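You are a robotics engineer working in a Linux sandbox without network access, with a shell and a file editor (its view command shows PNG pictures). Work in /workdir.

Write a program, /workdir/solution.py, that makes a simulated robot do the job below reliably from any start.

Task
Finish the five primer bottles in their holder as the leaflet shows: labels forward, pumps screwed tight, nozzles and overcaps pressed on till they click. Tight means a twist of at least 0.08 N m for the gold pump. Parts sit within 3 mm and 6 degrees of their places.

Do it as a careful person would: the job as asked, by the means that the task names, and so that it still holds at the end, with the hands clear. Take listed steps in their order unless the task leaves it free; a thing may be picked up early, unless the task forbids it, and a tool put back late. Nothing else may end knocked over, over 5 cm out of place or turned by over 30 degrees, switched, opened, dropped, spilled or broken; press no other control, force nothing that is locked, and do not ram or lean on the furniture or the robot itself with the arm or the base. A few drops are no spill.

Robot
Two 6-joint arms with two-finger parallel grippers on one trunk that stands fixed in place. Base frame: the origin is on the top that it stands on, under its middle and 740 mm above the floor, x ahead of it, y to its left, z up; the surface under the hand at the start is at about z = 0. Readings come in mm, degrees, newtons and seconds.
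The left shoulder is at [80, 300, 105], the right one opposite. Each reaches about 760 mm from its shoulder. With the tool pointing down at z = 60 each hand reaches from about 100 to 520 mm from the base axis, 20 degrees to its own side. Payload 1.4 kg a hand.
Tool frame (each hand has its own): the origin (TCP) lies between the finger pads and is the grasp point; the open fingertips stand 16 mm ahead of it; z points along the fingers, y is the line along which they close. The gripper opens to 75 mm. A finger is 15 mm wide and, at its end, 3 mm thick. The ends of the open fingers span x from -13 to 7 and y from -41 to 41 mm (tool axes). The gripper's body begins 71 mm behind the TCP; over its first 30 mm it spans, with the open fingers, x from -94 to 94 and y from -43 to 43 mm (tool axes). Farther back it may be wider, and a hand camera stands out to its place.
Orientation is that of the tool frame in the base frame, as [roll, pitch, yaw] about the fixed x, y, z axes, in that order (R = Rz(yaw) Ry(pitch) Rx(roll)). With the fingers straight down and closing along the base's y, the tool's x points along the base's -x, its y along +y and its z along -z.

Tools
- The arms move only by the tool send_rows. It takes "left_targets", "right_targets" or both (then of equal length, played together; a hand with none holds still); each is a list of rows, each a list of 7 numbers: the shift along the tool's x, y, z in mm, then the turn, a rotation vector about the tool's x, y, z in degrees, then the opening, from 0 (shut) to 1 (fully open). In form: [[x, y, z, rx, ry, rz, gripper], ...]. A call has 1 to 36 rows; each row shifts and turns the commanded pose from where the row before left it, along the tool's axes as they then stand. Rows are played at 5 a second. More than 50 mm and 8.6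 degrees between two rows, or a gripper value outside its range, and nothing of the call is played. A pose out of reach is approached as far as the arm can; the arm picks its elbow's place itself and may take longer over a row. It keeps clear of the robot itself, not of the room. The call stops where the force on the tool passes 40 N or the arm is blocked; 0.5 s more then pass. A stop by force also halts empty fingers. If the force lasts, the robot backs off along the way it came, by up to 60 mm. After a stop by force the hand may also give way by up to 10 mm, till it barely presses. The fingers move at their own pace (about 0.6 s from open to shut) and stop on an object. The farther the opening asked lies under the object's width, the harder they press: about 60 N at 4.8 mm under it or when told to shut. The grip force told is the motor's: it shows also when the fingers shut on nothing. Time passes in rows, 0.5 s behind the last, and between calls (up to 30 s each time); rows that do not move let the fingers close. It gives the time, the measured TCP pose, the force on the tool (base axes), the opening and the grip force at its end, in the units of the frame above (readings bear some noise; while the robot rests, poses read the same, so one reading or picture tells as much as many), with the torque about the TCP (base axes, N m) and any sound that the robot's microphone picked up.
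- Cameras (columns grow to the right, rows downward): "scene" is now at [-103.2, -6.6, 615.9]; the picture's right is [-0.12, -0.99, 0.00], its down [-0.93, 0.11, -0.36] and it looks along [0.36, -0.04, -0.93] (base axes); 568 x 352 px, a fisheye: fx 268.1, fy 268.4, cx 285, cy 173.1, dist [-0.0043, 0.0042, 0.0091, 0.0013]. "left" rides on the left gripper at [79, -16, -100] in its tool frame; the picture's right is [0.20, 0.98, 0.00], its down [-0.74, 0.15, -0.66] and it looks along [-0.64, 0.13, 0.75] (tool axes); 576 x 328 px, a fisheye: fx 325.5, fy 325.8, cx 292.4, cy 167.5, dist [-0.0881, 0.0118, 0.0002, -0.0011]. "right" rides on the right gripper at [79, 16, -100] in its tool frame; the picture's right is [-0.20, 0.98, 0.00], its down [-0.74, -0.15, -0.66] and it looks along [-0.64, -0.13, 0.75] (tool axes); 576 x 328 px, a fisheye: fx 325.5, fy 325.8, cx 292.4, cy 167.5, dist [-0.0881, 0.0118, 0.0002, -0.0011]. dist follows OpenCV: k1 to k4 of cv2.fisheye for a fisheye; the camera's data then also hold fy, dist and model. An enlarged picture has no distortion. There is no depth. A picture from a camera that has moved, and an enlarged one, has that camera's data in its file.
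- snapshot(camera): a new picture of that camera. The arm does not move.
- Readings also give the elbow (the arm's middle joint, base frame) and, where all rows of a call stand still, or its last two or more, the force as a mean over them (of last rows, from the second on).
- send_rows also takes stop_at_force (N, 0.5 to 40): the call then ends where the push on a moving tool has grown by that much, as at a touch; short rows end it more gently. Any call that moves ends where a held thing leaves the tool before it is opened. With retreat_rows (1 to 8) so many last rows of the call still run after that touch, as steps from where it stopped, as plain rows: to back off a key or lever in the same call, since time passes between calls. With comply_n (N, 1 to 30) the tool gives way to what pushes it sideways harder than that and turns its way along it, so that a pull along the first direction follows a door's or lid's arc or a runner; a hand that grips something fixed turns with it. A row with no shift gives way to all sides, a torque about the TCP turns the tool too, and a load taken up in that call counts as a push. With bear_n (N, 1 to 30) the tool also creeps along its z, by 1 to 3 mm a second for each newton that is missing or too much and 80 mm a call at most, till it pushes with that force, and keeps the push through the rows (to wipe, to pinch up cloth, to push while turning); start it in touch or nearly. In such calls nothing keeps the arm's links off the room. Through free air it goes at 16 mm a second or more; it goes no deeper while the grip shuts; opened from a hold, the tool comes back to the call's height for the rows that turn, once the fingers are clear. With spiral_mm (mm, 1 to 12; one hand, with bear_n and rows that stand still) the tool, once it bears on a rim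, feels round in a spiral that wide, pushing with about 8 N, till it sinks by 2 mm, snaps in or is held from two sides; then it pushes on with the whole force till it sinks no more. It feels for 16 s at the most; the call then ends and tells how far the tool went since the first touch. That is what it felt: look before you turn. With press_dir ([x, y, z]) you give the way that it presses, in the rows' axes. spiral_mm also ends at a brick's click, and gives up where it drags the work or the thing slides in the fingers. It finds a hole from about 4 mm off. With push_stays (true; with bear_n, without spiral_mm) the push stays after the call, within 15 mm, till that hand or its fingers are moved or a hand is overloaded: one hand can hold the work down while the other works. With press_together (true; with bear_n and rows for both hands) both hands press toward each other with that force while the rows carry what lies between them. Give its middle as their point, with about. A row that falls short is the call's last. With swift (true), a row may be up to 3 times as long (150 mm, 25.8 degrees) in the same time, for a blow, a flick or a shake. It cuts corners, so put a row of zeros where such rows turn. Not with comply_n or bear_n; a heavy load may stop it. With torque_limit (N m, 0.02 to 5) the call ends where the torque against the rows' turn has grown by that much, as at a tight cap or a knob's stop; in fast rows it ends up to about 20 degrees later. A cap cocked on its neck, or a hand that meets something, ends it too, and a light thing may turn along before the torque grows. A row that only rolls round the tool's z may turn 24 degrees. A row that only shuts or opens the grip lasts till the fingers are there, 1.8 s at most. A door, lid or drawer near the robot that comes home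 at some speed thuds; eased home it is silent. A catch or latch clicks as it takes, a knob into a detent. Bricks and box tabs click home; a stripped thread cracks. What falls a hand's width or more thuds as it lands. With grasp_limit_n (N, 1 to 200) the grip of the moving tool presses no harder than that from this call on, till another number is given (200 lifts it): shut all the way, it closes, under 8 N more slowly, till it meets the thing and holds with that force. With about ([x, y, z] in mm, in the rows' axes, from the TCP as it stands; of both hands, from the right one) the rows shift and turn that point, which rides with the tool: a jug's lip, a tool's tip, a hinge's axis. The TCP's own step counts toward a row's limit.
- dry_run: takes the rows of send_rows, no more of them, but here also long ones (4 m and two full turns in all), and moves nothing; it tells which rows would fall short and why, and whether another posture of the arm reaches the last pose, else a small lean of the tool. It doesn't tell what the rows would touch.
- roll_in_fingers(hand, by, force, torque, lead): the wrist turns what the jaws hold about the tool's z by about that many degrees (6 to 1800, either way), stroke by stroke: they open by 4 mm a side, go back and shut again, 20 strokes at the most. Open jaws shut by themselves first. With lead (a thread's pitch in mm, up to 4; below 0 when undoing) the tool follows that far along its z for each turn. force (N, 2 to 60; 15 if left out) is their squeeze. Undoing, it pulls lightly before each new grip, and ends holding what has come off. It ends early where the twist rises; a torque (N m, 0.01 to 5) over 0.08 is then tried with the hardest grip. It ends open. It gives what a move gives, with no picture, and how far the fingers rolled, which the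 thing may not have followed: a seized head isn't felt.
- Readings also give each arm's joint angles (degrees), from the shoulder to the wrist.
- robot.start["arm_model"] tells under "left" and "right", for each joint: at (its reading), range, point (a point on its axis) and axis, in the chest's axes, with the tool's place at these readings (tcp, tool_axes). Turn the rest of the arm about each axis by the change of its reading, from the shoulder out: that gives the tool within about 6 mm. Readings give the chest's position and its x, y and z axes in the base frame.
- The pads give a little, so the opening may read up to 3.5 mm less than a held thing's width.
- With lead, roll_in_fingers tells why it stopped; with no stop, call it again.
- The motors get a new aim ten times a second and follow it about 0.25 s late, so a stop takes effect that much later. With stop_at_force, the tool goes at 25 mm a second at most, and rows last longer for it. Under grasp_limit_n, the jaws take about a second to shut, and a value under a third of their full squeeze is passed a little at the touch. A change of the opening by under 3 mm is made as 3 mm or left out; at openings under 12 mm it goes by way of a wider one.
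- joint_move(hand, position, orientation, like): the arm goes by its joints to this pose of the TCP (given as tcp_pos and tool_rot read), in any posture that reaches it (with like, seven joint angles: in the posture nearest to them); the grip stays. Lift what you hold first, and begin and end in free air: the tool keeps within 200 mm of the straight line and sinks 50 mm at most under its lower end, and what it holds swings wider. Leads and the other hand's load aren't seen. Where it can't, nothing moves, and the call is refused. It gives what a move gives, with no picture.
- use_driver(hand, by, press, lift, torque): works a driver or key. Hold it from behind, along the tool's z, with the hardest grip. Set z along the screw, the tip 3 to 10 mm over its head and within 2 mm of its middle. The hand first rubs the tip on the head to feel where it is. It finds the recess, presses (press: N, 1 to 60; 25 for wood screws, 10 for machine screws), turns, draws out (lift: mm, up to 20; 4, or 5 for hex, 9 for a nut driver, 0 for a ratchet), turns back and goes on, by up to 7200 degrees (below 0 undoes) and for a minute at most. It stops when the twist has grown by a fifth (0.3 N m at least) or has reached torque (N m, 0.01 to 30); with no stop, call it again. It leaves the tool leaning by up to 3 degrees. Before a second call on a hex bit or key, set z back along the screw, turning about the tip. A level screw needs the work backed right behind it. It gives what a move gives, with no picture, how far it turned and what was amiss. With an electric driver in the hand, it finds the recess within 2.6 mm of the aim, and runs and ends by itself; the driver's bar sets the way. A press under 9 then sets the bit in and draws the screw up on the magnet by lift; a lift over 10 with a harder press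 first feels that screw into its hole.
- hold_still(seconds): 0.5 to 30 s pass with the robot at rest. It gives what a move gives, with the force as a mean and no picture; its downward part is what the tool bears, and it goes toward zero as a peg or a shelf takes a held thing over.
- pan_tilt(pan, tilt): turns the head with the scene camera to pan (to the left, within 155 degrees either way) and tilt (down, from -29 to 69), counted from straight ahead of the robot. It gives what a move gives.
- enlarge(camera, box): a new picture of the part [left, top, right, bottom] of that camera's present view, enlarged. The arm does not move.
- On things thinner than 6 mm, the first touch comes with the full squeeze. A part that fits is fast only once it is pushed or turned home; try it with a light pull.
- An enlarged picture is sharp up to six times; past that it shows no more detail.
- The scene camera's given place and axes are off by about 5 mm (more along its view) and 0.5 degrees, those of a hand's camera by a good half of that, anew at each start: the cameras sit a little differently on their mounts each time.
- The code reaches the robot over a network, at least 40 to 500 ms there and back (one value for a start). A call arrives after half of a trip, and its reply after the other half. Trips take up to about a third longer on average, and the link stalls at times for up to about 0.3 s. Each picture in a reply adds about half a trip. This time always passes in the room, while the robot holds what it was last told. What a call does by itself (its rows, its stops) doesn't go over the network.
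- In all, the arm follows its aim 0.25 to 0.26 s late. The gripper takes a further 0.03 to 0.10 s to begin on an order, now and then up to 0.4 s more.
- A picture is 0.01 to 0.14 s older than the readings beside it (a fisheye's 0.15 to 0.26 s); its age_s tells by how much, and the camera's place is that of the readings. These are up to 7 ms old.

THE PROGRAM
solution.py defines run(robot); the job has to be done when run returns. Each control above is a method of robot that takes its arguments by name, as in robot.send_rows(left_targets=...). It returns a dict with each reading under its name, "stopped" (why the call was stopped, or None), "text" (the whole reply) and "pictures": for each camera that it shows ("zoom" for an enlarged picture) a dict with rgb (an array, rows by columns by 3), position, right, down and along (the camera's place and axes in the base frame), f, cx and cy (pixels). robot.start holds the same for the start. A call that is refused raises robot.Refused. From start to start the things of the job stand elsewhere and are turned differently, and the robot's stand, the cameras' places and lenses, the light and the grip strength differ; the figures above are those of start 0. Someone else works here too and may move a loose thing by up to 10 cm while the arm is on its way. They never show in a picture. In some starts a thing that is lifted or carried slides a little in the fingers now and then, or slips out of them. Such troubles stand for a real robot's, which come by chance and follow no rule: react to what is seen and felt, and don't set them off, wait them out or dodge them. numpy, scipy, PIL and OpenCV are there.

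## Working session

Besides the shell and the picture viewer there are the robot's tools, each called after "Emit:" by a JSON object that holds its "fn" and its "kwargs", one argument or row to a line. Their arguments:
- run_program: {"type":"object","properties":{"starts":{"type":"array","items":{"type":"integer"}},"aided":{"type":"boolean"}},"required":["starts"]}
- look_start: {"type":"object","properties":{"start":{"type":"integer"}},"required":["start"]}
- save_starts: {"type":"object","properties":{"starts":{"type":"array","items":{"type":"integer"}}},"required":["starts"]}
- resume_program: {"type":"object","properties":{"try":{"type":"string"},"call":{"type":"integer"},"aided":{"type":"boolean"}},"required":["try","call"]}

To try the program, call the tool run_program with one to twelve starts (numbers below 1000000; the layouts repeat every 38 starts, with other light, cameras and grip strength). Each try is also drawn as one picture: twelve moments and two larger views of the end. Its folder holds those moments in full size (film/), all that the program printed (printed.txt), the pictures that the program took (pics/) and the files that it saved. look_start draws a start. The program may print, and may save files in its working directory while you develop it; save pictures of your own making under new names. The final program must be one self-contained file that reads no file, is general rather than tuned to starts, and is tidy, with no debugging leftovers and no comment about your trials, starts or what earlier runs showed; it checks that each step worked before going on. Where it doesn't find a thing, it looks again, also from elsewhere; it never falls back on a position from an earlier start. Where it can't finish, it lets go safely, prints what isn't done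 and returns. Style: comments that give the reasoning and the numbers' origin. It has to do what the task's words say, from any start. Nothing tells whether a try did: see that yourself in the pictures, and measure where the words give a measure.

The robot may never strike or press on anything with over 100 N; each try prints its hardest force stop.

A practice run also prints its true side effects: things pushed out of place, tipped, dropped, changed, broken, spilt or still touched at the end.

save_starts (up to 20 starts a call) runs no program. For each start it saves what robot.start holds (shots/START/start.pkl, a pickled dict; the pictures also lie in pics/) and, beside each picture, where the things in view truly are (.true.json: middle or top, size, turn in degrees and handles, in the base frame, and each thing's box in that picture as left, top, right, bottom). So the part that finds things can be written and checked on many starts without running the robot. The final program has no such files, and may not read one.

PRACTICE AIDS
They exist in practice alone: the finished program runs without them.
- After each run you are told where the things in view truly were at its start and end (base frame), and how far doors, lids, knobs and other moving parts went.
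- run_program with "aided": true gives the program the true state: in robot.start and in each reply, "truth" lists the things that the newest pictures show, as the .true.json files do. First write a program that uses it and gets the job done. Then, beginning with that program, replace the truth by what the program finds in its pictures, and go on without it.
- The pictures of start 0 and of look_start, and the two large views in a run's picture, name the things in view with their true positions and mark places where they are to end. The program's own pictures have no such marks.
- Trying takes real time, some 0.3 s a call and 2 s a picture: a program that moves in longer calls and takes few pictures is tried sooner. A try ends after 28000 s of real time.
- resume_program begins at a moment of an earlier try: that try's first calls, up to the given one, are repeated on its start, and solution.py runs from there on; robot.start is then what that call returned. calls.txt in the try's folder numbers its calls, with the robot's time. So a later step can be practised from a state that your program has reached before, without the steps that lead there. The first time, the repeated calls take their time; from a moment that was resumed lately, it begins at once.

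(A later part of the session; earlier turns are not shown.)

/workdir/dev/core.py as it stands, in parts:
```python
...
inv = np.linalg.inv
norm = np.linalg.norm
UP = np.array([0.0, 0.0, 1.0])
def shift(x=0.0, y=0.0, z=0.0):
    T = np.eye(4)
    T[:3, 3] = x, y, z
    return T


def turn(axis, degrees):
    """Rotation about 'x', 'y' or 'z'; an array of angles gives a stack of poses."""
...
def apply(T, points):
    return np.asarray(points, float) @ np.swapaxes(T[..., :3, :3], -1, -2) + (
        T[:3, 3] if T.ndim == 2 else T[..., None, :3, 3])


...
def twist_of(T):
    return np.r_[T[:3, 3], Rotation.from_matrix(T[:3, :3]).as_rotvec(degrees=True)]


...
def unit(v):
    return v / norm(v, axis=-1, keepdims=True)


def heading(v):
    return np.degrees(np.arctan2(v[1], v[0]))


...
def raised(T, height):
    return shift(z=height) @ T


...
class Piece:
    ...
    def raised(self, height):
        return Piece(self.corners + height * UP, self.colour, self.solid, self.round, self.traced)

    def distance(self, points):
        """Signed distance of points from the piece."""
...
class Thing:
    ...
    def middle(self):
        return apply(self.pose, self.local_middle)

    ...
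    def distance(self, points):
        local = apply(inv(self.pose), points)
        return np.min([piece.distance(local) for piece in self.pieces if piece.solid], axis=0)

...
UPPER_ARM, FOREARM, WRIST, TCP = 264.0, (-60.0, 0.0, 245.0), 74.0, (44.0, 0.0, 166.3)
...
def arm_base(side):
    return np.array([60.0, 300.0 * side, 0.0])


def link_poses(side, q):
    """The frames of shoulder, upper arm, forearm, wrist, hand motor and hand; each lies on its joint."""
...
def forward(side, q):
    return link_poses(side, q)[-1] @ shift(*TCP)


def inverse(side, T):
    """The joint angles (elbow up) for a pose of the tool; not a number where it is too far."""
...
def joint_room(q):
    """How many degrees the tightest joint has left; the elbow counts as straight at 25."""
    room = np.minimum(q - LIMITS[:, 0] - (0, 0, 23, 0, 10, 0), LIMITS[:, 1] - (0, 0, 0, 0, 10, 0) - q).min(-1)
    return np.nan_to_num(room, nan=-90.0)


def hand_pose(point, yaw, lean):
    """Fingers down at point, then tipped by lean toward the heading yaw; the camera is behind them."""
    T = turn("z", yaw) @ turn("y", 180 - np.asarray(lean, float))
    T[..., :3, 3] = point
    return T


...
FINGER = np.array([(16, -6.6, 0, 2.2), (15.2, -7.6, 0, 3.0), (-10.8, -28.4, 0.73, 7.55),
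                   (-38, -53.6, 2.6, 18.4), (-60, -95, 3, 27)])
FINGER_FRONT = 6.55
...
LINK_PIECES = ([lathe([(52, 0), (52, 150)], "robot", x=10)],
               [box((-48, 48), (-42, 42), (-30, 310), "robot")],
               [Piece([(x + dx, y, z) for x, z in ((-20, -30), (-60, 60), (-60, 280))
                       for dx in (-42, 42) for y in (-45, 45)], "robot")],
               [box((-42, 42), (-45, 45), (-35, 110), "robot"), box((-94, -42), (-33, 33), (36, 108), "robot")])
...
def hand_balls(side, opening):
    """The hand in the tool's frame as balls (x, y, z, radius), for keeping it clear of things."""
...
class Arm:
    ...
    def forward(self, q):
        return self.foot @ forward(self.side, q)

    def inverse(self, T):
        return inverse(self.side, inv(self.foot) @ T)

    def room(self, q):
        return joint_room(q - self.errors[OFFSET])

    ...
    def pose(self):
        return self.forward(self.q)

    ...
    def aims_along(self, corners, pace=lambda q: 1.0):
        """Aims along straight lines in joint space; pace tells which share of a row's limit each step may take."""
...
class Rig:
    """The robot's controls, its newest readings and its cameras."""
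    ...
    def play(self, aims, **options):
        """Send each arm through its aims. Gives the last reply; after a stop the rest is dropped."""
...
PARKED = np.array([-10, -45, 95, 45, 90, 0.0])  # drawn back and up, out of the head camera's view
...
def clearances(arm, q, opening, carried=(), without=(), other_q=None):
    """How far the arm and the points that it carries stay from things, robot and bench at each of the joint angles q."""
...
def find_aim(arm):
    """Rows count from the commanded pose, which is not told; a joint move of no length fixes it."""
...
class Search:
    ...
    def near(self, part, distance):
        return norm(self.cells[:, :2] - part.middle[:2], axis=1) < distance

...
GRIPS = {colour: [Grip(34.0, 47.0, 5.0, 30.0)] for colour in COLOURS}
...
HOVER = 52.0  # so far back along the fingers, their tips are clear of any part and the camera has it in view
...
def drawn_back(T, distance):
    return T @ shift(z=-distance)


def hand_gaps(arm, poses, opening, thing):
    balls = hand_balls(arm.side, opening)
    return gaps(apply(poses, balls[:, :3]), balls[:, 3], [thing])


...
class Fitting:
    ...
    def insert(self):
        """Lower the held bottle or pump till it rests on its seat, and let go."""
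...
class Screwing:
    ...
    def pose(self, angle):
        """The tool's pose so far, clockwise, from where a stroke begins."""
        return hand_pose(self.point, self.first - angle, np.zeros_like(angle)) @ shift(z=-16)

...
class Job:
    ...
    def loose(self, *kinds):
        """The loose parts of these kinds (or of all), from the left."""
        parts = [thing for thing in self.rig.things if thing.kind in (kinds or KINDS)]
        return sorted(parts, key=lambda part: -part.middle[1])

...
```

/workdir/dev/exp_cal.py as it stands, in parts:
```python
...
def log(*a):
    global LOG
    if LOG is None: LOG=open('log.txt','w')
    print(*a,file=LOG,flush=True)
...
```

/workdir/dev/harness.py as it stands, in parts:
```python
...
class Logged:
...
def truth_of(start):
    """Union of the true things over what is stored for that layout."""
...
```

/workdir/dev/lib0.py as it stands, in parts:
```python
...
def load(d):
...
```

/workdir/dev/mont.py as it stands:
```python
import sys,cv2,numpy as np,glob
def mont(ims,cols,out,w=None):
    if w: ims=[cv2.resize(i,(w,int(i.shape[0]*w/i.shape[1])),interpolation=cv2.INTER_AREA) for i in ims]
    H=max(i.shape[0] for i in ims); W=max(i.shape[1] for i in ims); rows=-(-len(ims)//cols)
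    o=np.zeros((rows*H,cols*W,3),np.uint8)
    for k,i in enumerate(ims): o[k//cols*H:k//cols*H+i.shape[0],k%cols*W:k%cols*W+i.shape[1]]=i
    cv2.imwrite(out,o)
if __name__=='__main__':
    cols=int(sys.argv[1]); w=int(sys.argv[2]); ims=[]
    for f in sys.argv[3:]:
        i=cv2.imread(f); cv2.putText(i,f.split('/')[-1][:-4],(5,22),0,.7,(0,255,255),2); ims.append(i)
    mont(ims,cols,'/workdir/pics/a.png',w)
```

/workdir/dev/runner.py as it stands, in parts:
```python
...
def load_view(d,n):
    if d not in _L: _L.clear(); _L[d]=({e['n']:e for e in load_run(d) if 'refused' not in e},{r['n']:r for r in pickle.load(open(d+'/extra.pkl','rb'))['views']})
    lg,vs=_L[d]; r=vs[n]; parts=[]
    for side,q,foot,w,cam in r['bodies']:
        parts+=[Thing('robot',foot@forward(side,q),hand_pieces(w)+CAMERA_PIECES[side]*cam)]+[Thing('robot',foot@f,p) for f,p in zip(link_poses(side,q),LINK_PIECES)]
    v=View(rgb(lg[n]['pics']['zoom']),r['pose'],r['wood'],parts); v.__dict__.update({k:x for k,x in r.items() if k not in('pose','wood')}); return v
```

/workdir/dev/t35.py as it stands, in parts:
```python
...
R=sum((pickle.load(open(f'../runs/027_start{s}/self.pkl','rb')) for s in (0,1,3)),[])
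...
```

```bash
cd /workdir/dev; for r in 033 034 035 036 037; do grep -H "^==" ../runs/${r}_start2/log.txt | grep "(15[0-9],-2[89]\|(16[0-9],-2[89]" | cut -c1-200; done; cat > t64.py <<'E'
from runner import *
import sys
run,ckn,kind=sys.argv[1:4]
job=pickle.load(open(f'/workdir/runs/{run}/ck{ckn}.pkl','rb')); g=job.rig
part=job.loose(kind)[0]
print([ (t.kind,t.middle.round()) for t in g.things if t is not part and t.distance(part.middle[None]).min()<120])
for arm in g.arms:
  for gi,grip in enumerate(GRIPS[kind]):
    spins = heading(part.pose[2, :3]) + np.arange(0, 360, 6)
    turns, leans = (each.ravel() for each in np.meshgrid(np.arange(len(spins)), np.arange(-180, 180, 3.75)))
    poses = part.pose @ hand_pose((0, 0, grip.height), spins[turns], leans) @ shift(-grip.aside, 0, -grip.depth)
    slant = np.degrees(np.arccos(np.clip(-poses[:, 2, 2], -1, 1)))
    bank = np.degrees(np.arcsin(np.clip(abs(poses[:, 2, 1]), 0, 1)))
    tips = [(x, y * (grip.opening / 2 + 2.5), 16) for x in (FINGER_FRONT, FINGER[1, 1]) for y in (1, -1)]
    lack = np.maximum(2.2 - apply(poses, tips)[..., 2].min(-1), 0)
    upward = UP - poses[:, :3, 1] * poses[:, 2:3, 1]
    poses[:, :3, 3] += upward * (lack / np.maximum(upward[:, 2], 0.1))[:, None]
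    q=arm.inverse(poses); room=arm.room(q)
    ok=(slant<70)&(bank<50)&(lack<6)&(room>-2)
    print(arm.name,gi,'n',ok.sum())
    if not ok.any(): continue
    idx=np.flatnonzero(ok); c=clearances(arm,q[idx],grip.opening,(),[part],PARKED)
    qb=arm.inverse(drawn_back(poses[idx],HOVER)); rb=arm.room(qb); qr=arm.inverse(raised(poses[idx],30)); rr=arm.room(qr)
    cb=clearances(arm,np.nan_to_num(qb),grip.opening,(),[part],PARKED)
    fit=np.min([hand_gaps(arm, drawn_back(poses[idx], d), grip.opening, part) for d in (0,12,24,38)],0)
    s=np.minimum(np.minimum(c.min(0),room[idx]),fit*2)
    for k in np.argsort(-s)[:5]:
        i=idx[k]; print('   slant %.0f bank %.0f lack %.1f room %.1f back %.1f up %.1f fit %.1f'%(slant[i],bank[i],lack[i],room[i],rb[k],rr[k],fit[k]),'gaps',c[:,k],cb[:,k],'q',q[i].round())
E
python t64.py 046_start2 670 pump; python t64.py 046_start17 1016 nozzle
```

```text
../runs/033_start2/log.txt:== [561 922s 945r] pump(157,-291,12|90) r slant24 bank24 w4 s1.6 -> pump(150,0,12|90) [2, 2, 1, 1, 2]
../runs/037_start2/log.txt:== [551 898s 660r] pump(157,-291,12|90) r slant39 bank36 w4 s1.1 -> pump(150,0,12|90) [2, 2, 1, 1, 2]
[('holder', array([300., -53.,  13.])), ('rack', array([ 359., -294.,   29.])), ('foot', array([  60., -300.,    4.])), ('nozzle', array([ 118., -389.,    7.]))]
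left 0 n 92
   slant 31 bank 18 lack 5.6 room 12.0 back 14.3 up 12.1 fit 5.5 gaps [ 3.2  3.  13.1] [ 6.2 31.6 79.3] q [ 68.  54.  61.  42.  68. 104.]
   slant 35 bank 18 lack 5.8 room 12.6 back 15.4 up 12.7 fit 5.5 gaps [ 1.3  5.3 13.2] [-3.3 45.  71.3] q [ 67.  54.  62.  40.  64. 103.]
   slant 29 bank 18 lack 5.4 room 11.3 back 13.2 up 11.4 fit 5.5 gaps [ 2.6  1.3 13.1] [16.3 16.6 84.1] q [ 69.  53.  60.  44.  72. 105.]
   slant 26 bank 18 lack 5.1 room 10.5 back 12.0 up 10.6 fit 5.5 gaps [ 3.7  0.4 12.9] [23.2  9.8 88.4] q [ 70.  54.  58.  46.  76. 105.]
   slant 22 bank 12 lack 3.3 room 10.6 back 12.2 up 6.7 fit 5.5 gaps [ 0.1  0.6 12.7] [18.7 22.  91.6] q [ 70.  62.  41.  61.  74. 105.]
left 1 n 287
   slant 56 bank 48 lack 4.3 room 47.8 back 46.7 up 47.8 fit 1.5 gaps [ 4.8  0.8 13.8] [14.5 10.7 59.1] q [ 80.  37. 101. -13.  75. -72.]
   slant 52 bank 42 lack 3.9 room 49.3 back 48.0 up 49.3 fit 1.1 gaps [ 2.6  0.1 14.2] [11.3  9.3 67. ] q [ 79.  38.  94.  -3.  73. -71.]
   slant 55 bank 48 lack 4.2 room 48.4 back 47.7 up 48.4 fit 1.7 gaps [11.6 -1.6 13.6] [25.   9.4 61.7] q [ 81.  38.  99. -11.  80. -72.]
   slant 58 bank 48 lack 4.4 room 47.3 back 45.8 up 47.3 fit 1.3 gaps [-1.7  1.9 13.5] [ 4.9 13.7 49.4] q [ 79.  37. 102. -15.  71. -73.]
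   slant 51 bank 48 lack 3.9 room 12.0 back 12.3 up 12.0 fit -1.2 gaps [-1.3  1.7 12.5] [32.5 10.5 58.6] q [ 75.  39. 100. -10.  86. 104.]
left 2 n 272
   slant 60 bank 48 lack 1.0 room 48.0 back 46.4 up 48.0 fit 3.0 gaps [5.2 0.4 1.4] [ 1.9  9.4 35.4] q [ 79.  40.  99. -17.  67. -72.]
   slant 51 bank 48 lack 0.2 room 10.6 back 10.9 up 10.7 fit -0.4 gaps [ 1.4  0.1 12.5] [29.9  6.7 55.4] q [ 77.  41.  97.  -9.  87. 105.]
   slant 55 bank 36 lack 0.8 room 44.4 back 41.9 up 44.4 fit 2.5 gaps [-1.6  0.1  0.9] [-4.1  8.2 39.5] q [ 76.  43.  88.   1.  59. -69.]
   slant 22 bank 12 lack 0.0 room 6.4 back 5.3 up -90.0 fit -0.5 gaps [ 1.  -2.6 24.8] [29.3  5.4 94.7] q [ 74.  67.  31.  64.  75. 109.]
   slant 56 bank 42 lack 0.9 room 49.7 back 47.8 up 49.7 fit 2.9 gaps [ 4.4 -2.7  6.4] [ 8.   8.5 44.1] q [ 78.  41.  93.  -7.  65. -70.]
left 3 n 253
   slant 53 bank 48 lack 0.7 room 10.7 back 11.5 up 10.8 fit 2.9 gaps [9.5 0.7 0.7] [20.3  3.3 41.3] q [ 77.  44.  95. -11.  80. 105.]
   slant 52 bank 48 lack 0.5 room 10.1 back 10.5 up 10.1 fit 4.3 gaps [12.3 -3.3  6.7] [27.4  2.5 48.5] q [ 78.  43.  95. -10.  84. 106.]
   slant 50 bank 42 lack 0.8 room 10.0 back 11.3 up 10.0 fit 0.6 gaps [ 9.7 -3.5  1.3] [20.5  4.1 44.8] q [ 75.  45.  90.  -3.  73. 106.]
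   slant 55 bank 48 lack 0.9 room 11.3 back 12.4 up 11.3 fit 0.7 gaps [ 8.7  1.  -5.5] [12.4  4.1 33.6] q [ 75.  45.  95. -13.  75. 105.]
   slant 52 bank 42 lack 1.0 room 10.5 back 12.2 up 10.5 fit -1.4 gaps [ 7.1  0.3 -5.8] [13.7  4.9 36. ] q [ 74.  47.  89.  -5.  69. 105.]
left 4 n 315
   slant 50 bank 48 lack 0.6 room 14.6 back 14.9 up 14.6 fit 2.5 gaps [ 5.   6.  12.4] [23.9 45.  61.4] q [ 71.  37. 104. -10.  86. 101.]
   slant 44 bank 42 lack 0.5 room 13.8 back 14.2 up 13.8 fit 2.5 gaps [ 5.1  4.1 12.7] [23.3 30.3 69.4] q [ 71.  38.  97.   1.  85. 102.]
   slant 49 bank 48 lack 0.2 room 13.6 back 13.5 up 13.7 fit 2.6 gaps [ 7.1  3.6 12.3] [30.8 27.9 63.9] q [ 73.  36. 103.  -8.  91. 102.]
   slant 39 bank 36 lack 0.2 room 13.1 back 13.8 up 13.2 fit 2.5 gaps [ 2.9  2.5 12.9] [18.6 17.7 76.5] q [ 70.  40.  90.  12.  83. 103.]
   slant 43 bank 42 lack 0.0 room 12.8 back 12.8 up 12.8 fit 2.6 gaps [12.   1.8 12.5] [32.1 10.5 72.1] q [ 72.  37.  97.   3.  90. 103.]
right 0 n 325
   slant 19 bank 18 lack 3.9 room 28.9 back 15.1 up 20.8 fit 5.5 gaps [-1.3 -0.5 12.7] [ 23.2   2.3 104. ] q [ -5. -18. 145.  61.  72. -40.]
   slant 21 bank 18 lack 4.3 room 27.8 back 15.0 up 21.2 fit 5.5 gaps [ 1.1 -1.5 13.1] [ 26.5   3.  103.3] q [ -8. -22. 146.  60.  69. -42.]
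   slant 23 bank 18 lack 4.5 room 26.3 back 14.6 up 21.3 fit 5.5 gaps [ 3.8 -2.  13.5] [ 28.5   3.6 102.1] q [-11. -25. 148.  60.  67. -44.]
   slant 29 bank 18 lack 5.0 room 23.5 back 13.0 up 21.1 fit 5.5 gaps [ 9.5 -2.  14.1] [33.2  1.2 98.4] q [-19. -30. 151.  60.  62. -50.]
   slant 26 bank 18 lack 4.8 room 24.9 back 14.0 up 21.3 fit 5.5 gaps [ 6.6 -2.1 13.8] [ 29.2   2.6 100.5] q [-15. -27. 149.  60.  65. -47.]
right 1 n 837
   slant 43 bank 42 lack 2.5 room 8.4 back 0.4 up 3.0 fit 2.6 gaps [ 4.1  3.7 12.6] [26.5 10.9 78.4] q [-35.   5. 140.  78.  84. 106.]
   slant 48 bank 48 lack 2.4 room 11.7 back 0.8 up 3.4 fit 2.8 gaps [ 3.   4.2 11.7] [16.3 10.4 69.5] q [-43.  10. 140.  78.  81.  99.]
   slant 42 bank 42 lack 2.2 room 10.8 back 1.3 up 3.8 fit 2.8 gaps [ 8.7  2.6 12.3] [30.1  9.4 78.6] q [-38.   3. 141.  77.  83. 103.]
   slant 60 bank 48 lack 4.5 room 14.3 back 2.0 up 5.7 fit 1.2 gaps [20.3  2.2 13.9] [-7.8  4.5 53.7] q [-55.   9. 144.  75.  49. -89.]
   slant 37 bank 36 lack 2.1 room 2.8 back 0.7 up 2.7 fit 2.2 gaps [ 6.8  2.2 13.1] [20.3 10.2 85.8] q [-29.  -1. 141.  78.  86. 111.]
right 2 n 832
   slant 51 bank 48 lack 0.0 room 14.5 back 2.6 up 6.3 fit 2.8 gaps [10.3  5.4 13.1] [10.   8.1 67.1] q [-40.   9. 140.  75.  61. -78.]
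   slant 52 bank 48 lack 0.2 room 14.3 back 2.4 up 6.0 fit 2.8 gaps [16.1  5.  13.3] [ 3.4  7.2 65.6] q [-44.   9. 141.  75.  60. -80.]
   slant 50 bank 48 lack 0.0 room 14.6 back 2.7 up 6.5 fit 2.5 gaps [ 4.5  5.3 14. ] [20.   9.1 68.5] q [-37.   9. 139.  75.  62. -76.]
   slant 53 bank 48 lack 0.4 room 14.1 back 2.2 up 5.7 fit 2.9 gaps [18.8  4.2 13.5] [ 0.2  6.8 63.8] q [-47.   8. 141.  75.  59. -83.]
   slant 45 bank 42 lack 0.0 room 16.3 back 4.0 up 7.9 fit 2.8 gaps [ 5.8  3.6 14.4] [29.5  6.4 75.9] q [-39.   1. 142.  73.  61. -76.]
right 3 n 826
   slant 55 bank 48 lack 0.6 room 11.9 back 0.5 up 3.4 fit 4.3 gaps [ 2.3  1.9 13.6] [-5.4  5.6 61.7] q [-57.   9. 142.  78.  62. -91.]
   slant 53 bank 48 lack 0.4 room 12.3 back 0.9 up 3.9 fit 4.3 gaps [ 6.5  1.8 13.5] [-1.3  6.  63.8] q [-53.   9. 141.  77.  63. -88.]
   slant 52 bank 48 lack 0.2 room 12.6 back 1.2 up 4.3 fit 4.3 gaps [11.1  1.7 13.3] [ 2.   6.4 65.6] q [-49.   9. 141.  77.  64. -85.]
   slant 47 bank 42 lack 0.0 room 14.0 back 2.2 up 5.4 fit 4.3 gaps [18.   1.6 13.7] [24.6  5.4 74. ] q [-49.   1. 143.  76.  64. -84.]
   slant 51 bank 48 lack 0.0 room 13.0 back 1.5 up 4.7 fit 4.3 gaps [16.1  1.6 13.1] [ 4.4  6.9 67.1] q [-46.   9. 140.  77.  65. -82.]
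right 4 n 807
   slant 50 bank 48 lack 0.6 room 21.9 back 8.8 up 14.5 fit 2.5 gaps [ 5.   3.4 12.4] [23.9  9.2 61.4] q [ 54.  16. 133.  68. 126.  38.]
   slant 44 bank 42 lack 0.5 room 24.2 back 10.8 up 16.6 fit 2.5 gaps [ 5.1  1.8 12.7] [23.3  7.3 69.4] q [ 51.  12. 134.  65. 123.  31.]
   slant 49 bank 48 lack 0.2 room 23.9 back 10.3 up 16.2 fit 2.6 gaps [ 7.1  1.7 12.3] [30.8  7.6 63.9] q [ 56.  13. 135.  66. 127.  37.]
   slant 39 bank 36 lack 0.2 room 26.1 back 12.6 up 18.3 fit 2.5 gaps [ 2.9  1.  12.9] [18.6  5.7 76.5] q [ 48.   8. 135.  63. 119.  24.]
   slant 43 bank 42 lack 0.0 room 26.2 back 12.4 up 18.4 fit 2.6 gaps [12.   0.6 12.5] [32.1  5.6 72.1] q [ 53.   9. 136.  63. 124.  30.]
[('foot', array([ 60., 300.,   4.]))]
left 0 n 1398
   slant 19 bank 0 lack 2.3 room 27.1 back 14.5 up 18.8 fit 5.5 gaps [ 1.5  0.5 11.9] [43.6  0.4 94.6] q [-29. -14. 148.  63. 100. -29.]
   slant 19 bank 0 lack 2.3 room 27.7 back 14.7 up 19.0 fit 5.5 gaps [ 0.7  0.  11.9] [43.6 -3.3 94.6] q [-33. -12. 147.  63.  99. -27.]
   slant 19 bank 0 lack 2.3 room 26.0 back 14.4 up 18.7 fit 5.5 gaps [-0.  -0.2 11.9] [43.6  1.3 94.6] q [-26. -16. 149.  63. 101. -32.]
   slant 23 bank 0 lack 2.7 room 27.1 back 14.2 up 18.4 fit 5.5 gaps [-0.2  0.9 12. ] [38.8  0.5 90. ] q [-24. -11. 148.  63. 102. -29.]
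   slant 15 bank 0 lack 2.0 room 25.9 back 14.7 up 19.2 fit 5.5 gaps [ 1.7 -0.2 11.7] [44.6  1.2 98.8] q [-31. -18. 149.  63.  99. -32.]
left 1 n 956
   slant 19 bank 0 lack 4.4 room 27.2 back 14.6 up 18.9 fit 5.5 gaps [ 2.   0.5 11.9] [43.6  0.4 94.6] q [-29. -14. 148.  63. 100. -29.]
   slant 23 bank 0 lack 4.8 room 27.2 back 14.2 up 18.4 fit 5.5 gaps [ 0.2  1.  12. ] [38.3  0.5 90. ] q [-24. -11. 148.  63. 102. -29.]
   slant 19 bank 0 lack 4.4 room 26.1 back 14.4 up 18.7 fit 5.5 gaps [ 0.5  0.  11.9] [43.6  1.3 94.6] q [-26. -15. 149.  63. 101. -32.]
   slant 19 bank 0 lack 4.4 room 27.7 back 14.7 up 19.0 fit 5.5 gaps [ 1.2  0.  11.9] [43.6 -3.4 94.6] q [-32. -12. 147.  63.  99. -26.]
   slant 15 bank 0 lack 4.0 room 25.9 back 14.8 up 19.2 fit 5.5 gaps [ 2.1  0.  11.7] [44.6  1.2 98.8] q [-31. -18. 149.  63.  99. -32.]
left 2 n 1404
   slant 19 bank 0 lack 0.9 room 26.5 back 14.5 up 18.9 fit 5.5 gaps [ 3.3  0.5 11.9] [43.4  1.1 94.6] q [-25. -15. 148.  63. 101. -31.]
   slant 15 bank 0 lack 0.3 room 26.4 back 15.0 up 19.4 fit 5.5 gaps [ 5.   0.5 11.7] [44.6  1.  98.8] q [-31. -18. 149.  63.  99. -31.]
   slant 19 bank 0 lack 0.9 room 27.6 back 14.7 up 19.0 fit 5.5 gaps [ 4.8  0.4 11.9] [41.8  0.2 94.6] q [-29. -13. 147.  63. 100. -29.]
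   slant 23 bank 0 lack 1.4 room 26.5 back 14.2 up 18.4 fit 5.5 gaps [ 1.6  0.3 12. ] [34.   1.1 90. ] q [-20. -12. 148.  63. 103. -31.]
   slant 19 bank 0 lack 0.9 room 27.8 back 14.8 up 19.1 fit 5.5 gaps [ 4.   0.  11.9] [42.8 -4.4 94.6] q [-32. -12. 146.  63.  99. -26.]
right 0 n 64
   slant 49 bank 0 lack 3.1 room 1.7 back 29.9 up -90.0 fit 5.5 gaps [ -5.3 -24.    3.5] [ 29.  -24.   48.1] q [88. 72. 26. 33. 93.  4.]
   slant 49 bank 0 lack 3.1 room 2.6 back 30.3 up -90.0 fit 5.5 gaps [ -5.3 -24.    3.5] [ 29.  -24.   48.1] q [87. 72. 27. 33. 88. -1.]
   slant 49 bank 0 lack 3.1 room -0.0 back 29.1 up -90.0 fit 5.5 gaps [ -5.3 -24.    3.5] [ 29.  -24.   48.1] q [86. 73. 25. 34. 83. -5.]
   slant 52 bank 0 lack 3.1 room 4.7 back 30.0 up -90.0 fit 5.5 gaps [-15.1 -24.   -9.2] [ 16.6 -24.   32. ] q [ 91.  71.  29.  30. 110.  18.]
   slant 52 bank 0 lack 3.1 room 12.7 back 35.1 up 3.9 fit 5.5 gaps [-15.1 -24.   -9.2] [ 16.6 -24.   32. ] q [ 90.  67.  37.  25. 105.  13.]
right 1 n 68
   slant 49 bank 0 lack 5.6 room -1.0 back 28.5 up -90.0 fit 5.5 gaps [ -5.3 -24.    3.5] [ 29.  -24.   48.1] q [89. 73. 24. 35. 99.  9.]
   slant 49 bank 0 lack 5.6 room 3.8 back 30.5 up -90.0 fit 5.5 gaps [ -5.3 -24.    3.5] [ 29.  -24.   48.1] q [88. 71. 28. 32. 93.  4.]
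   slant 49 bank 0 lack 5.6 room 4.6 back 31.0 up -90.0 fit 5.5 gaps [ -5.3 -24.    3.5] [ 29.  -24.   48.1] q [87. 71. 29. 32. 88. -1.]
   slant 49 bank 0 lack 5.6 room 2.3 back 29.8 up -90.0 fit 5.5 gaps [ -5.3 -24.    3.5] [ 29.  -24.   48.1] q [86. 72. 27. 33. 83. -5.]
   slant 52 bank 0 lack 5.6 room 6.3 back 30.6 up -90.0 fit 5.5 gaps [-15.1 -24.   -9.2] [ 16.6 -24.   32. ] q [ 91.  70.  31.  29. 110.  18.]
right 2 n 63
   slant 49 bank 0 lack 0.0 room -0.7 back 29.1 up -90.0 fit 5.5 gaps [ -4.1 -24.    5. ] [ 30.2 -24.   49.6] q [88. 73. 24. 35. 93.  4.]
   slant 49 bank 0 lack 0.0 room 0.4 back 29.5 up -90.0 fit 5.5 gaps [ -4.1 -24.    5. ] [ 30.2 -24.   49.6] q [87. 73. 25. 34. 88. -1.]
   slant 52 bank 0 lack 0.0 room 3.4 back 29.4 up -90.0 fit 5.5 gaps [-13.8 -24.   -7.6] [ 17.8 -24.   33.6] q [ 91.  72.  28.  31. 110.  18.]
   slant 52 bank 0 lack 0.0 room 11.8 back 34.6 up 2.3 fit 5.5 gaps [-13.8 -24.   -7.6] [ 17.8 -24.   33.6] q [ 90.  68.  36.  25. 105.  13.]
   slant 52 bank 0 lack 0.0 room 16.2 back 37.8 up 8.9 fit 5.5 gaps [-13.8 -24.   -7.6] [ 17.8 -24.   33.6] q [89. 66. 41. 22. 99.  8.]
```

```bash
cd /workdir/dev; cat > t65.py <<'E'
from runner import *
import sys
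out=[]
for run,pt in (('046_start2',(157,-291,10)),('046_start17',(106,379,7))):
    d='/workdir/runs/'+run
    X=pickle.load(open(d+'/extra.pkl','rb'))['views']; c=[]
    lg={e['n']:e for e in pickle.load(open(d+'/log.pkl','rb')) if 'refused' not in e}
    for r in X:
        p=lg[r['n']]['pics']['zoom']; loc=apply(inv(r['pose']),pt); u=p['f']*loc[:2]/loc[2]
        if loc[2]>0 and abs(u).max()<200 and r['n']>700: c.append((r['name'],loc[2]/p['f'],r['n']))
    for name in ('scene','left','right'):
        cc=sorted([x for x in c if x[0]==name],key=lambda x:x[1])
        for x in cc[:1]:
            v=load_view(d,x[2]); fn=f'/workdir/pics/c/v{len(out)}_{x[2]}.jpg'; cv2.imwrite(fn,v.rgb[:,:,::-1]); out.append(fn)
from mont import mont
print(out); os.system('python mont.py 3 500 '+' '.join(out))
E
python t65.py
```

```text
['/workdir/pics/c/v0_743.jpg', '/workdir/pics/c/v1_1477.jpg', '/workdir/pics/c/v2_1695.jpg', '/workdir/pics/c/v3_820.jpg'][ WARN:0@0.298] global loadsave.cpp:1063 imwrite_ Unsupported depth image for selected encoder is fallbacked to CV_8U.
```

View /workdir/pics/a.png

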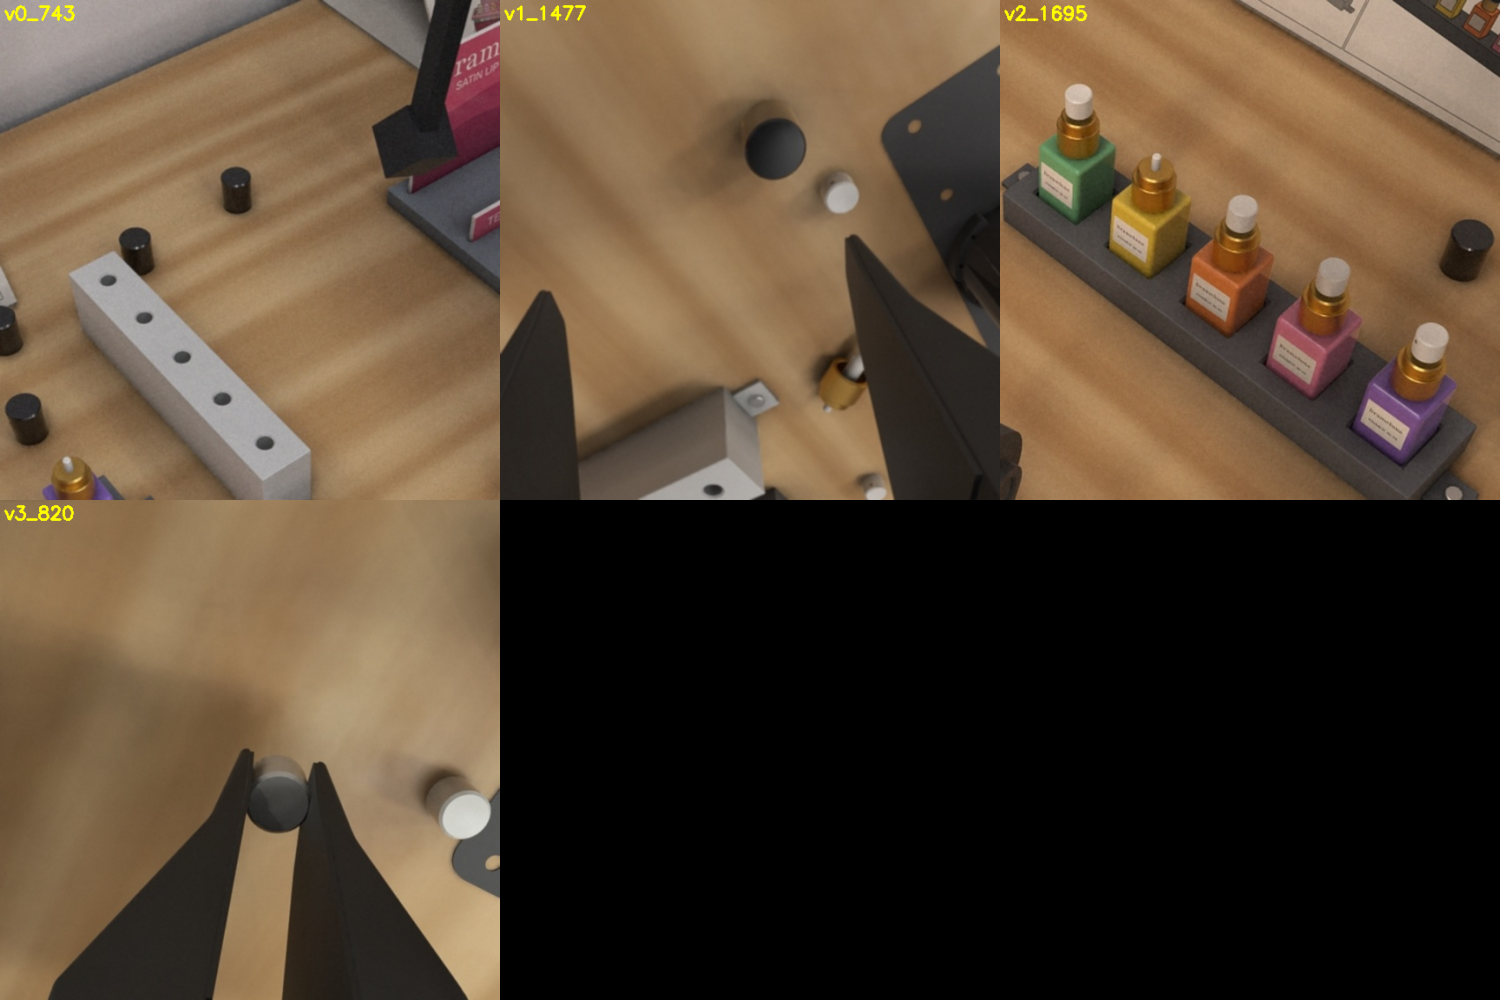

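```bash
cd /workdir/dev; cat > t66.py <<'E'
import pickle,glob,collections,re
c=collections.Counter(); ex={}
for d in glob.glob('/workdir/runs/04[3-6]_*'):
    for e in pickle.load(open(d+'/log.pkl','rb')):
        if e['name']=='dry_run' and 'text' in e['reply']:
            t=re.sub(r'[-\d.]+','#',e['reply']['text']); t=re.sub(r'(#, )+','#,',t); c[t]+=1; ex[t]=e['reply']['text']
for t,n in c.most_common(14): print(n,ex[t][:600].replace('\n',' | '))
E
python t66.py; grep -l "dry_run" *.py | tr '\n' ' '; ls ../runs | head -40 | tr '\n' ' '
```

```text
1943 every row is in reach
7 right hand would fall short: row 19, 20 (row 19: the arm would meet the robot's body; short by 20.0 mm and 0.0 degrees; another posture of the arm reaches the last pose)
core.py exp_self.py runner.py t59.py t66.py 002_start1 003_start0 004_start0 005_start0 005_start1 005_start2 005_start3 005_start4 005_start5 006_start0 006_start1 006_start2 006_start3 007_start0 008_start10 008_start11 008_start13 008_start15 008_start17 008_start18 008_start6 008_start7 008_start8 008_start9 009_start0 010_start0 010_start1 011_start0 011_start1 011_start15 011_start7 012_start0 012_start1 012_start3 012_start7 013_start0 013_start1 013_start3 013_start7 014_start0 
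```

```bash
cd /workdir/dev; python - <<'E'
from runner import *
import glob
for s in range(20):
    T=truth_of(s); near=[]
    for t in T:
        c=np.array(t['centre'],float)
        for name,b in (('L',(60,300)),('R',(60,-300)),('P',(0,0))):
            r=norm(c[:2]-b)
            if r<150: near.append(f"{t['name'].split()[-1]}({c[0]:.0f},{c[1]:.0f}){name}{r:.0f}")
    print(s,len(T),near)
E
python mont.py 2 750 ../runs/046_start17/film/00*.png 2>/dev/null; ls ../runs/046_start17/film | head -3
```

```text
0 19 ['overcap(145,-9)P145', 'overcap(172,-327)R115', 'pump(150,-191)R141']
1 19 ['nozzle(68,-62)P92']
2 17 ['overcap(134,-428)R148', 'pump(160,-288)R101']
3 19 ['pump(111,-159)R150', 'overcap(136,-220)R110', 'nozzle(185,234)L141']
4 17 ['pump(137,12)P138']
5 16 []
6 18 ['nozzle(119,-26)P122', 'nozzle(32,154)L149']
7 18 ['nozzle(36,-102)P108']
8 17 ['bottle(71,151)L149']
9 18 ['bottle(175,239)L130', 'nozzle(173,-277)R115', 'nozzle(136,52)P146']
10 18 ['pump(188,-364)R143', 'overcap(192,-303)R132', 'overcap(175,-221)R140']
11 18 ['bottle(157,285)L98', 'overcap(104,-15)P105', 'pump(99,-76)P125']
12 16 ['nozzle(131,59)P144']
13 17 []
14 16 []
15 18 ['pump(193,-336)R138', 'overcap(156,-201)R138', 'pump(182,-246)R133', 'pump(157,-376)R123', 'nozzle(180,-293)R120']
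16 16 ['overcap(83,10)P84']
17 17 ['overcap(30,94)P99', 'nozzle(177,253)L126']
18 18 ['overcap(168,-242)R123']
19 16 ['bottle(125,64)P140', 'nozzle(26,-142)P144', 'pump(81,-77)P112']
00_0s.png
01_528s.png
02_1388s.png
```

```bash
cd /workdir/dev; cat exp_self.py; ls ../runs/*/self* 2>/dev/null; grep -l "self.pkl\|selfd" t*.py; python mont.py 2 750 ../runs/046_start17/film/01_528s.png ../runs/046_start2/film/01*.png
```

```text
from runner import *
import re
def parts(side,q):
    fr=link_poses(side,q); hb=hand_balls(side,40.); hand=apply(fr[-1]@shift(*TCP),hb[:,:3])
    mine={'hand':(hand,hb[:,3]),**{k:(apply(fr[k],b[:,:3]),b[:,3]) for k,b in LINK_BALLS.items()}}
    out={}
    for k in (0,1): out['hand-own%d'%k]=(LINK_PIECES[k][0].distance(apply(inv(fr[k]),hand))-hb[:,3]).min(-1)
    ofr=link_poses(-side,PARKED); pole=Thing('pole',np.eye(4))
    for n,(c,r) in mine.items():
        out[f'{n}-pole']=(pole.distance(c)-r).min(-1)
        for k in range(3): out[f'{n}-other{k}']=(LINK_PIECES[k][0].distance(apply(inv(ofr[k]),c))-r).min(-1)
    return out
def go(robot):
    robot=Logged(robot); g=Rig(robot); st=int(os.getcwd().split('start')[-1]); rng=np.random.default_rng(st); R=[]
    g.play({a:a.aims_along([PARKED],1) for a in g.arms})
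    for a in g.arms: find_aim(a)
    t0=time.time(); count=collections.Counter()
    while len(R)<330 and time.time()-t0<420:
        a=g.arms[rng.integers(2)]; n=300
        T=hand_pose(rng.uniform((-20,-480,10),(330,480,160),(n,3)),rng.uniform(0,360,n),rng.uniform(-70,70,n)); q=inverse(a.side,T); q=q[joint_room(q)>2]
        if not len(q): continue
        P=parts(a.side,q); G=np.array(list(P.values())); m=G.min(0); ok=np.flatnonzero((m<5)&(m>-25))
        if not len(ok): continue
        names=list(P); k=min(ok,key=lambda k:count[names[G[:,k].argmin()]]); goal=q[k]
        s=np.r_[np.clip(goal[0]-rng.uniform(0,35),-60,70),np.clip(goal[1]+rng.uniform(-25,15),-20,60),np.clip(goal[2]-rng.uniform(15,40),40,170),goal[3:]]
        line=np.linspace(s,goal,80); gl=np.min(list(parts(a.side,line).values()),0)
        if gl[0]<65: continue
        i0=max(np.flatnonzero(gl<62)[0]-1,0); pre=np.linspace(inverse(a.side,a.aim),line[i0],11)[1:]
        if np.min(list(parts(a.side,pre[:-1]).values()))<55: continue
        path=np.vstack([pre,np.linspace(line[i0],goal,27)[1:]]); aims=[a.aim]+list(forward(a.side,path))
        rows=[[*map(float,twist_of(inv(x)@y)),40/75] for x,y in zip(aims,aims[1:])]
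        try: txt=robot.dry_run(**{a.name+'_targets':rows})['text']
        except robot.Refused as e: continue
        count[names[G[:,k].argmin()]]+=1
        R.append((a.side,path,txt,g.arms[a.side>0].read_q))
    pickle.dump(R,open('self.pkl','wb')); print(len(R),time.time()-t0)
../runs/027_start0/self.pkl
../runs/027_start1/self.pkl
../runs/027_start3/self.pkl
t33.py
t35.py
```

View /workdir/pics/a.png

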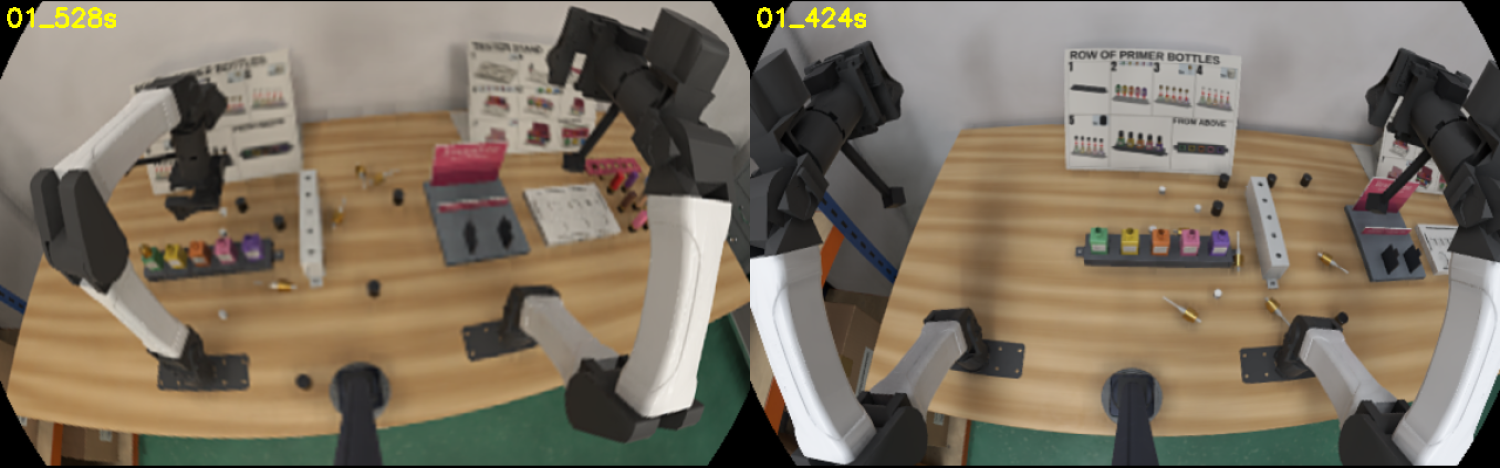

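```bash
cd /workdir/dev; cat > exp_self2.py <<'E'
from runner import *
import re
def raw(side,q,opening):
    fr=link_poses(side,q); hb=hand_balls(side,opening); hand=apply(fr[-1]@shift(*TCP),hb[:,:3])
    return np.min([(LINK_PIECES[k][0].distance(apply(inv(fr[k]),hand))-hb[:,3]).min(-1) for k in (0,1)],0)
def go(robot):
    robot=Logged(robot); g=Rig(robot); st=int(os.getcwd().split('start')[-1]); rng=np.random.default_rng(st); R=[]
    g.play({a:a.aims_along([PARKED]) for a in g.arms})
    for a in g.arms: find_aim(a)
    t0=time.time()
    while len(R)<700 and time.time()-t0<420:
        a=g.arms[rng.integers(2)]; n=200; opening=float(rng.choice([12,27,36,45]))
        b=np.radians(rng.uniform(-110,110)); r=rng.uniform(55,100)
        p=np.array([80+r*np.cos(b),300*a.side+r*np.sin(b),rng.uniform(16,45)])
        T=hand_pose(p,rng.uniform(0,360,n),rng.uniform(-50,50,n))@turn('x',rng.uniform(-1,1,n)*rng.choice([0,45]))
        q=inverse(a.side,T); ok=(joint_room(q)>3)&(T[:,2,2]<-.5)
        if not ok.any(): continue
        q,T=q[ok],T[ok]; m=raw(a.side,q,opening); k=np.argsort(-m)[rng.integers(min(5,len(m)))]
        if not -45<m[k]<12: continue
        goal=q[k]; out=unit((p-arm_base(a.side))*(1,1,0))
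        line_=inverse(a.side,np.array([shift(*out*d)@T[k] for d in np.linspace(75,0,26)]))
        if np.isnan(line_).any() or joint_room(line_).min()<0: continue
        pre=np.linspace(inverse(a.side,a.aim),line_[0],11)[1:-1]
        path=np.vstack([pre,line_]); aims=[a.aim]+list(forward(a.side,path))
        rows=[[*map(float,twist_of(inv(x)@y)),opening/75] for x,y in zip(aims,aims[1:])]
        try: txt=robot.dry_run(**{a.name+'_targets':rows})['text']
        except robot.Refused as e: continue
        R.append((a.side,path,txt,opening))
    pickle.dump(R,open('self.pkl','wb')); print(len(R),time.time()-t0)
E
cat > ../solution.py <<'E'
import sys; sys.path.insert(0,'/workdir/dev')
from exp_self2 import *
def run(robot): go(robot)
E
cat t35.py | head -50
```

```text
from exp_self import *
R=sum((pickle.load(open(f'../runs/027_start{s}/self.pkl','rb')) for s in (0,1,3)),[])
Bq=[];Fq=[]
for side,path,txt,oq in R:
    m=re.search(r'\(row (\d+): ([^;]*); short by ([\d.]+) mm and ([\d.]+)',txt)
    if not m: Fq+=[path[-1],path[-6]]; continue
    k=int(m[1])-1
    if k>=10:
        d=norm(forward(side,path[k])[:3,3]-forward(side,path[k-1])[:3,3]); Bq.append(path[k]+(path[k-1]-path[k])*min(float(m[3])/max(d,1e-6),1))
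Q=np.array(Bq+Fq); nb=len(Bq); fr=list(link_poses(1,Q)); fr.append(fr[-1]@shift(*TCP)); ofr=link_poses(-1,PARKED)
def segd(a,b,c,d):
    u,v,w=b-a,d-c,a-c; A,Bb,C,D,E=[(x*y).sum(-1) for x,y in((u,u),(u,v),(v,v),(u,w),(v,w))]; A=A+1e-6;C=C+1e-6
    s=np.clip((Bb*E-C*D)/(A*C-Bb*Bb+1e-6),0,1); t=np.clip((Bb*s+E)/C,0,1); s=np.clip((Bb*t-D)/A,0,1); return norm(w+s[...,None]*u-t[...,None]*v,axis=-1)
# name: frame, a, b, r
CAP=dict(base=(-1,(0,0,0),(0,0,60),52),sh=(0,(20,0,60),(20,0,110),50),up=(1,(0,0,0),(0,0,264),45),fore=(2,(-60,0,50),(-60,0,245),42),wrist=(3,(0,0,0),(0,0,74),42),
  motor=(6,(-44,0,-165),(-44,0,-100),36),rail=(6,(-80,0,-80),(-8,0,-80),45),cam=(6,(20,-5,-118),(88,-18,-111),24),fing=(6,(-35,0,-50),(0,0,0),30),pole=(-2,(5,0,0),(-185,0,600),42))
x0=np.array([[*c[1],*c[2],c[3]] for c in CAP.values()],float); N=list(CAP)
def model(x):
    X=x.reshape(-1,7); me={};ot={}
    for n,c in zip(N,X):
        k=CAP[n][0]; e=c[:6].reshape(2,3)
        if k==-2: ot[n]=(*e,c[6]); continue
        p=e+arm_base(1) if k==-1 else apply(fr[k],e); me[n]=(p[...,0,:],p[...,1,:],c[6])
        if k<3: p=e*(1,-1,1)+arm_base(-1) if k==-1 else apply(ofr[k],e*(1,-1,1)); ot['o'+n]=(*p,c[6])
    out={}
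    for n in N[3:9]:
        for m,o in list(ot.items())+[(m,me[m]) for m in N[:3] if n not in('fore','wrist')]: out[n,m]=segd(*me[n][:2],*o[:2])-me[n][2]-o[2]
    return out
def res(x):
    g=np.min(list(model(x).values()),0); return np.r_[g[:nb],np.minimum(g[nb:],0),(x-x0.ravel())*.08]
r=least_squares(res,x0.ravel(),loss='soft_l1',f_scale=3,max_nfev=40,diff_step=None,x_scale=10)
X=r.x.reshape(-1,7)
for n,c in zip(N,X): print(n,c)
M=model(r.x); K=list(M); G=np.array(list(M.values())); g=G.min(0); print('boundary',np.percentile(g[:nb],[0,1,5,25,50,75,95,99,100]),'free',np.percentile(g[nb:],[0,1,5]))
S=collections.defaultdict(list)
for i in range(nb): S[K[G[:,i].argmin()]].append(g[i])
for k,v in S.items(): print(k,len(v),np.percentile(v,[0,25,50,75,100]))
pickle.dump((Q,nb),open('selfq.pkl','wb'))
```

Emit:
{"fn": "run_program", "kwargs": {
  "starts": [0,1]
}}

```text
start 0: the program ran to its end; ended at 269 s after 657 calls; force stops 0; side effects: none; picture: runs/047_start0/film.png
truly, at the start (base frame, mm): green primer bottle middle [292.0, 362.0, 38.0], turned 12.0 degrees; yellow primer bottle middle [423.0, 209.0, 38.0], turned 169.0 degrees; orange primer bottle middle [285.0, 285.0, 38.0], turned 2.0 degrees; pink primer bottle middle [209.0, 177.0, 38.0], turned -145.0 degrees; purple primer bottle middle [417.0, -66.0, 38.0], turned 22.0 degrees; gold pump middle [429.0, -19.0, 13.0], turned 13.0 degrees; white nozzle middle [213.0, 310.0, 7.0], turned -11.0 degrees; round overcap middle [145.0, -9.0, 15.0], turned -153.0 degrees; gold pump middle [483.0, -159.0, 12.0], turned 132.0 degrees; round overcap middle [172.0, -327.0, 15.0], turned -60.0 degrees; gold pump middle [150.0, -191.0, 12.0], turned 175.0 degrees; round overcap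 middle [317.0, -298.0, 15.0], turned -124.0 degrees; gold pump middle [529.0, -294.0, 12.0], turned -41.0 degrees; round overcap middle [238.0, -41.0, 15.0], turned -56.0 degrees; gold pump middle [240.0, -294.0, 12.0], turned -46.0 degrees; white nozzle middle [359.0, 227.0, 7.0], turned -113.0 degrees
truly, at the end (base frame, mm): green primer bottle middle [292.0, 362.0, 38.0], turned 12.0 degrees; yellow primer bottle middle [423.0, 209.0, 38.0], turned 169.0 degrees; orange primer bottle middle [285.0, 285.0, 38.0], turned 2.0 degrees; pink primer bottle middle [209.0, 177.0, 38.0], turned -145.0 degrees; purple primer bottle middle [417.0, -66.0, 38.0], turned 22.0 degrees; gold pump middle [429.0, -19.0, 13.0], turned 13.0 degrees; white nozzle middle [213.0, 310.0, 7.0], turned -11.0 degrees; round overcap middle [145.0, -9.0, 15.0], turned -153.0 degrees; gold pump middle [483.0, -159.0, 12.0], turned 132.0 degrees; round overcap middle [172.0, -327.0, 15.0], turned -60.0 degrees; gold pump middle [150.0, -191.0, 12.0], turned 175.0 degrees; round overcap middle [317.0, -298.0, 15.0], turned -124.0 degrees; gold pump middle [529.0, -294.0, 12.0], turned -41.0 degrees; round overcap middle [238.0, -41.0, 15.0], turned -56.0 degrees; gold pump middle [240.0, -294.0, 12.0], turned -46.0 degrees; white nozzle middle [359.0, 227.0, 7.0], turned -113.0 degrees
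654 420.52148509025574

start 1: the program ran to its end; ended at 104 s after 703 calls; force stops 0; side effects: none; picture: runs/047_start1/film.png
truly, at the start (base frame, mm): green primer bottle middle [385.0, 267.0, 38.0], turned 159.0 degrees; yellow primer bottle middle [457.0, 328.0, 38.0], turned -82.0 degrees; orange primer bottle middle [425.0, 185.0, 38.0], turned -35.0 degrees; pink primer bottle middle [93.0, 152.0, 38.0], turned 128.0 degrees; purple primer bottle middle [476.0, 42.0, 38.0], turned 66.0 degrees; gold pump middle [454.0, -131.0, 12.0], turned 80.0 degrees; round overcap middle [308.0, -248.0, 15.0], turned 113.0 degrees; gold pump middle [260.0, -140.0, 13.0], turned -40.0 degrees; round overcap middle [250.0, -298.0, 15.0], turned 162.0 degrees; gold pump middle [530.0, -260.0, 12.0], turned 83.0 degrees; white nozzle middle [280.0, 313.0, 7.0], turned -40.0 degrees; round overcap middle [426.0, -77.0, 15.0], turned 116.0 degrees; gold pump middle [386.0, 83.0, 12.0], turned -161.0 degrees; round overcap middle [421.0, -6.0, 15.0], turned -169.0 degrees; gold pump middle [168.0, -94.0, 12.0], turned -75.0 degrees; white nozzle middle [370.0, 173.0, 7.0], turned 48.0 degrees
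truly, at the end (base frame, mm): green primer bottle middle [385.0, 267.0, 38.0], turned 159.0 degrees; yellow primer bottle middle [457.0, 328.0, 38.0], turned -82.0 degrees; orange primer bottle middle [425.0, 185.0, 38.0], turned -35.0 degrees; pink primer bottle middle [93.0, 152.0, 38.0], turned 128.0 degrees; purple primer bottle middle [476.0, 42.0, 38.0], turned 66.0 degrees; gold pump middle [454.0, -131.0, 12.0], turned 80.0 degrees; round overcap middle [308.0, -248.0, 15.0], turned 113.0 degrees; gold pump middle [260.0, -140.0, 13.0], turned -40.0 degrees; round overcap middle [250.0, -298.0, 15.0], turned 162.0 degrees; gold pump middle [530.0, -260.0, 12.0], turned 83.0 degrees; white nozzle middle [280.0, 313.0, 7.0], turned -40.0 degrees; round overcap middle [426.0, -77.0, 15.0], turned 116.0 degrees; gold pump middle [386.0, 83.0, 12.0], turned -161.0 degrees; round overcap middle [421.0, -6.0, 15.0], turned -169.0 degrees; gold pump middle [168.0, -94.0, 12.0], turned -75.0 degrees; white nozzle middle [370.0, 173.0, 7.0], turned 48.0 degrees
700 339.6590166091919
```

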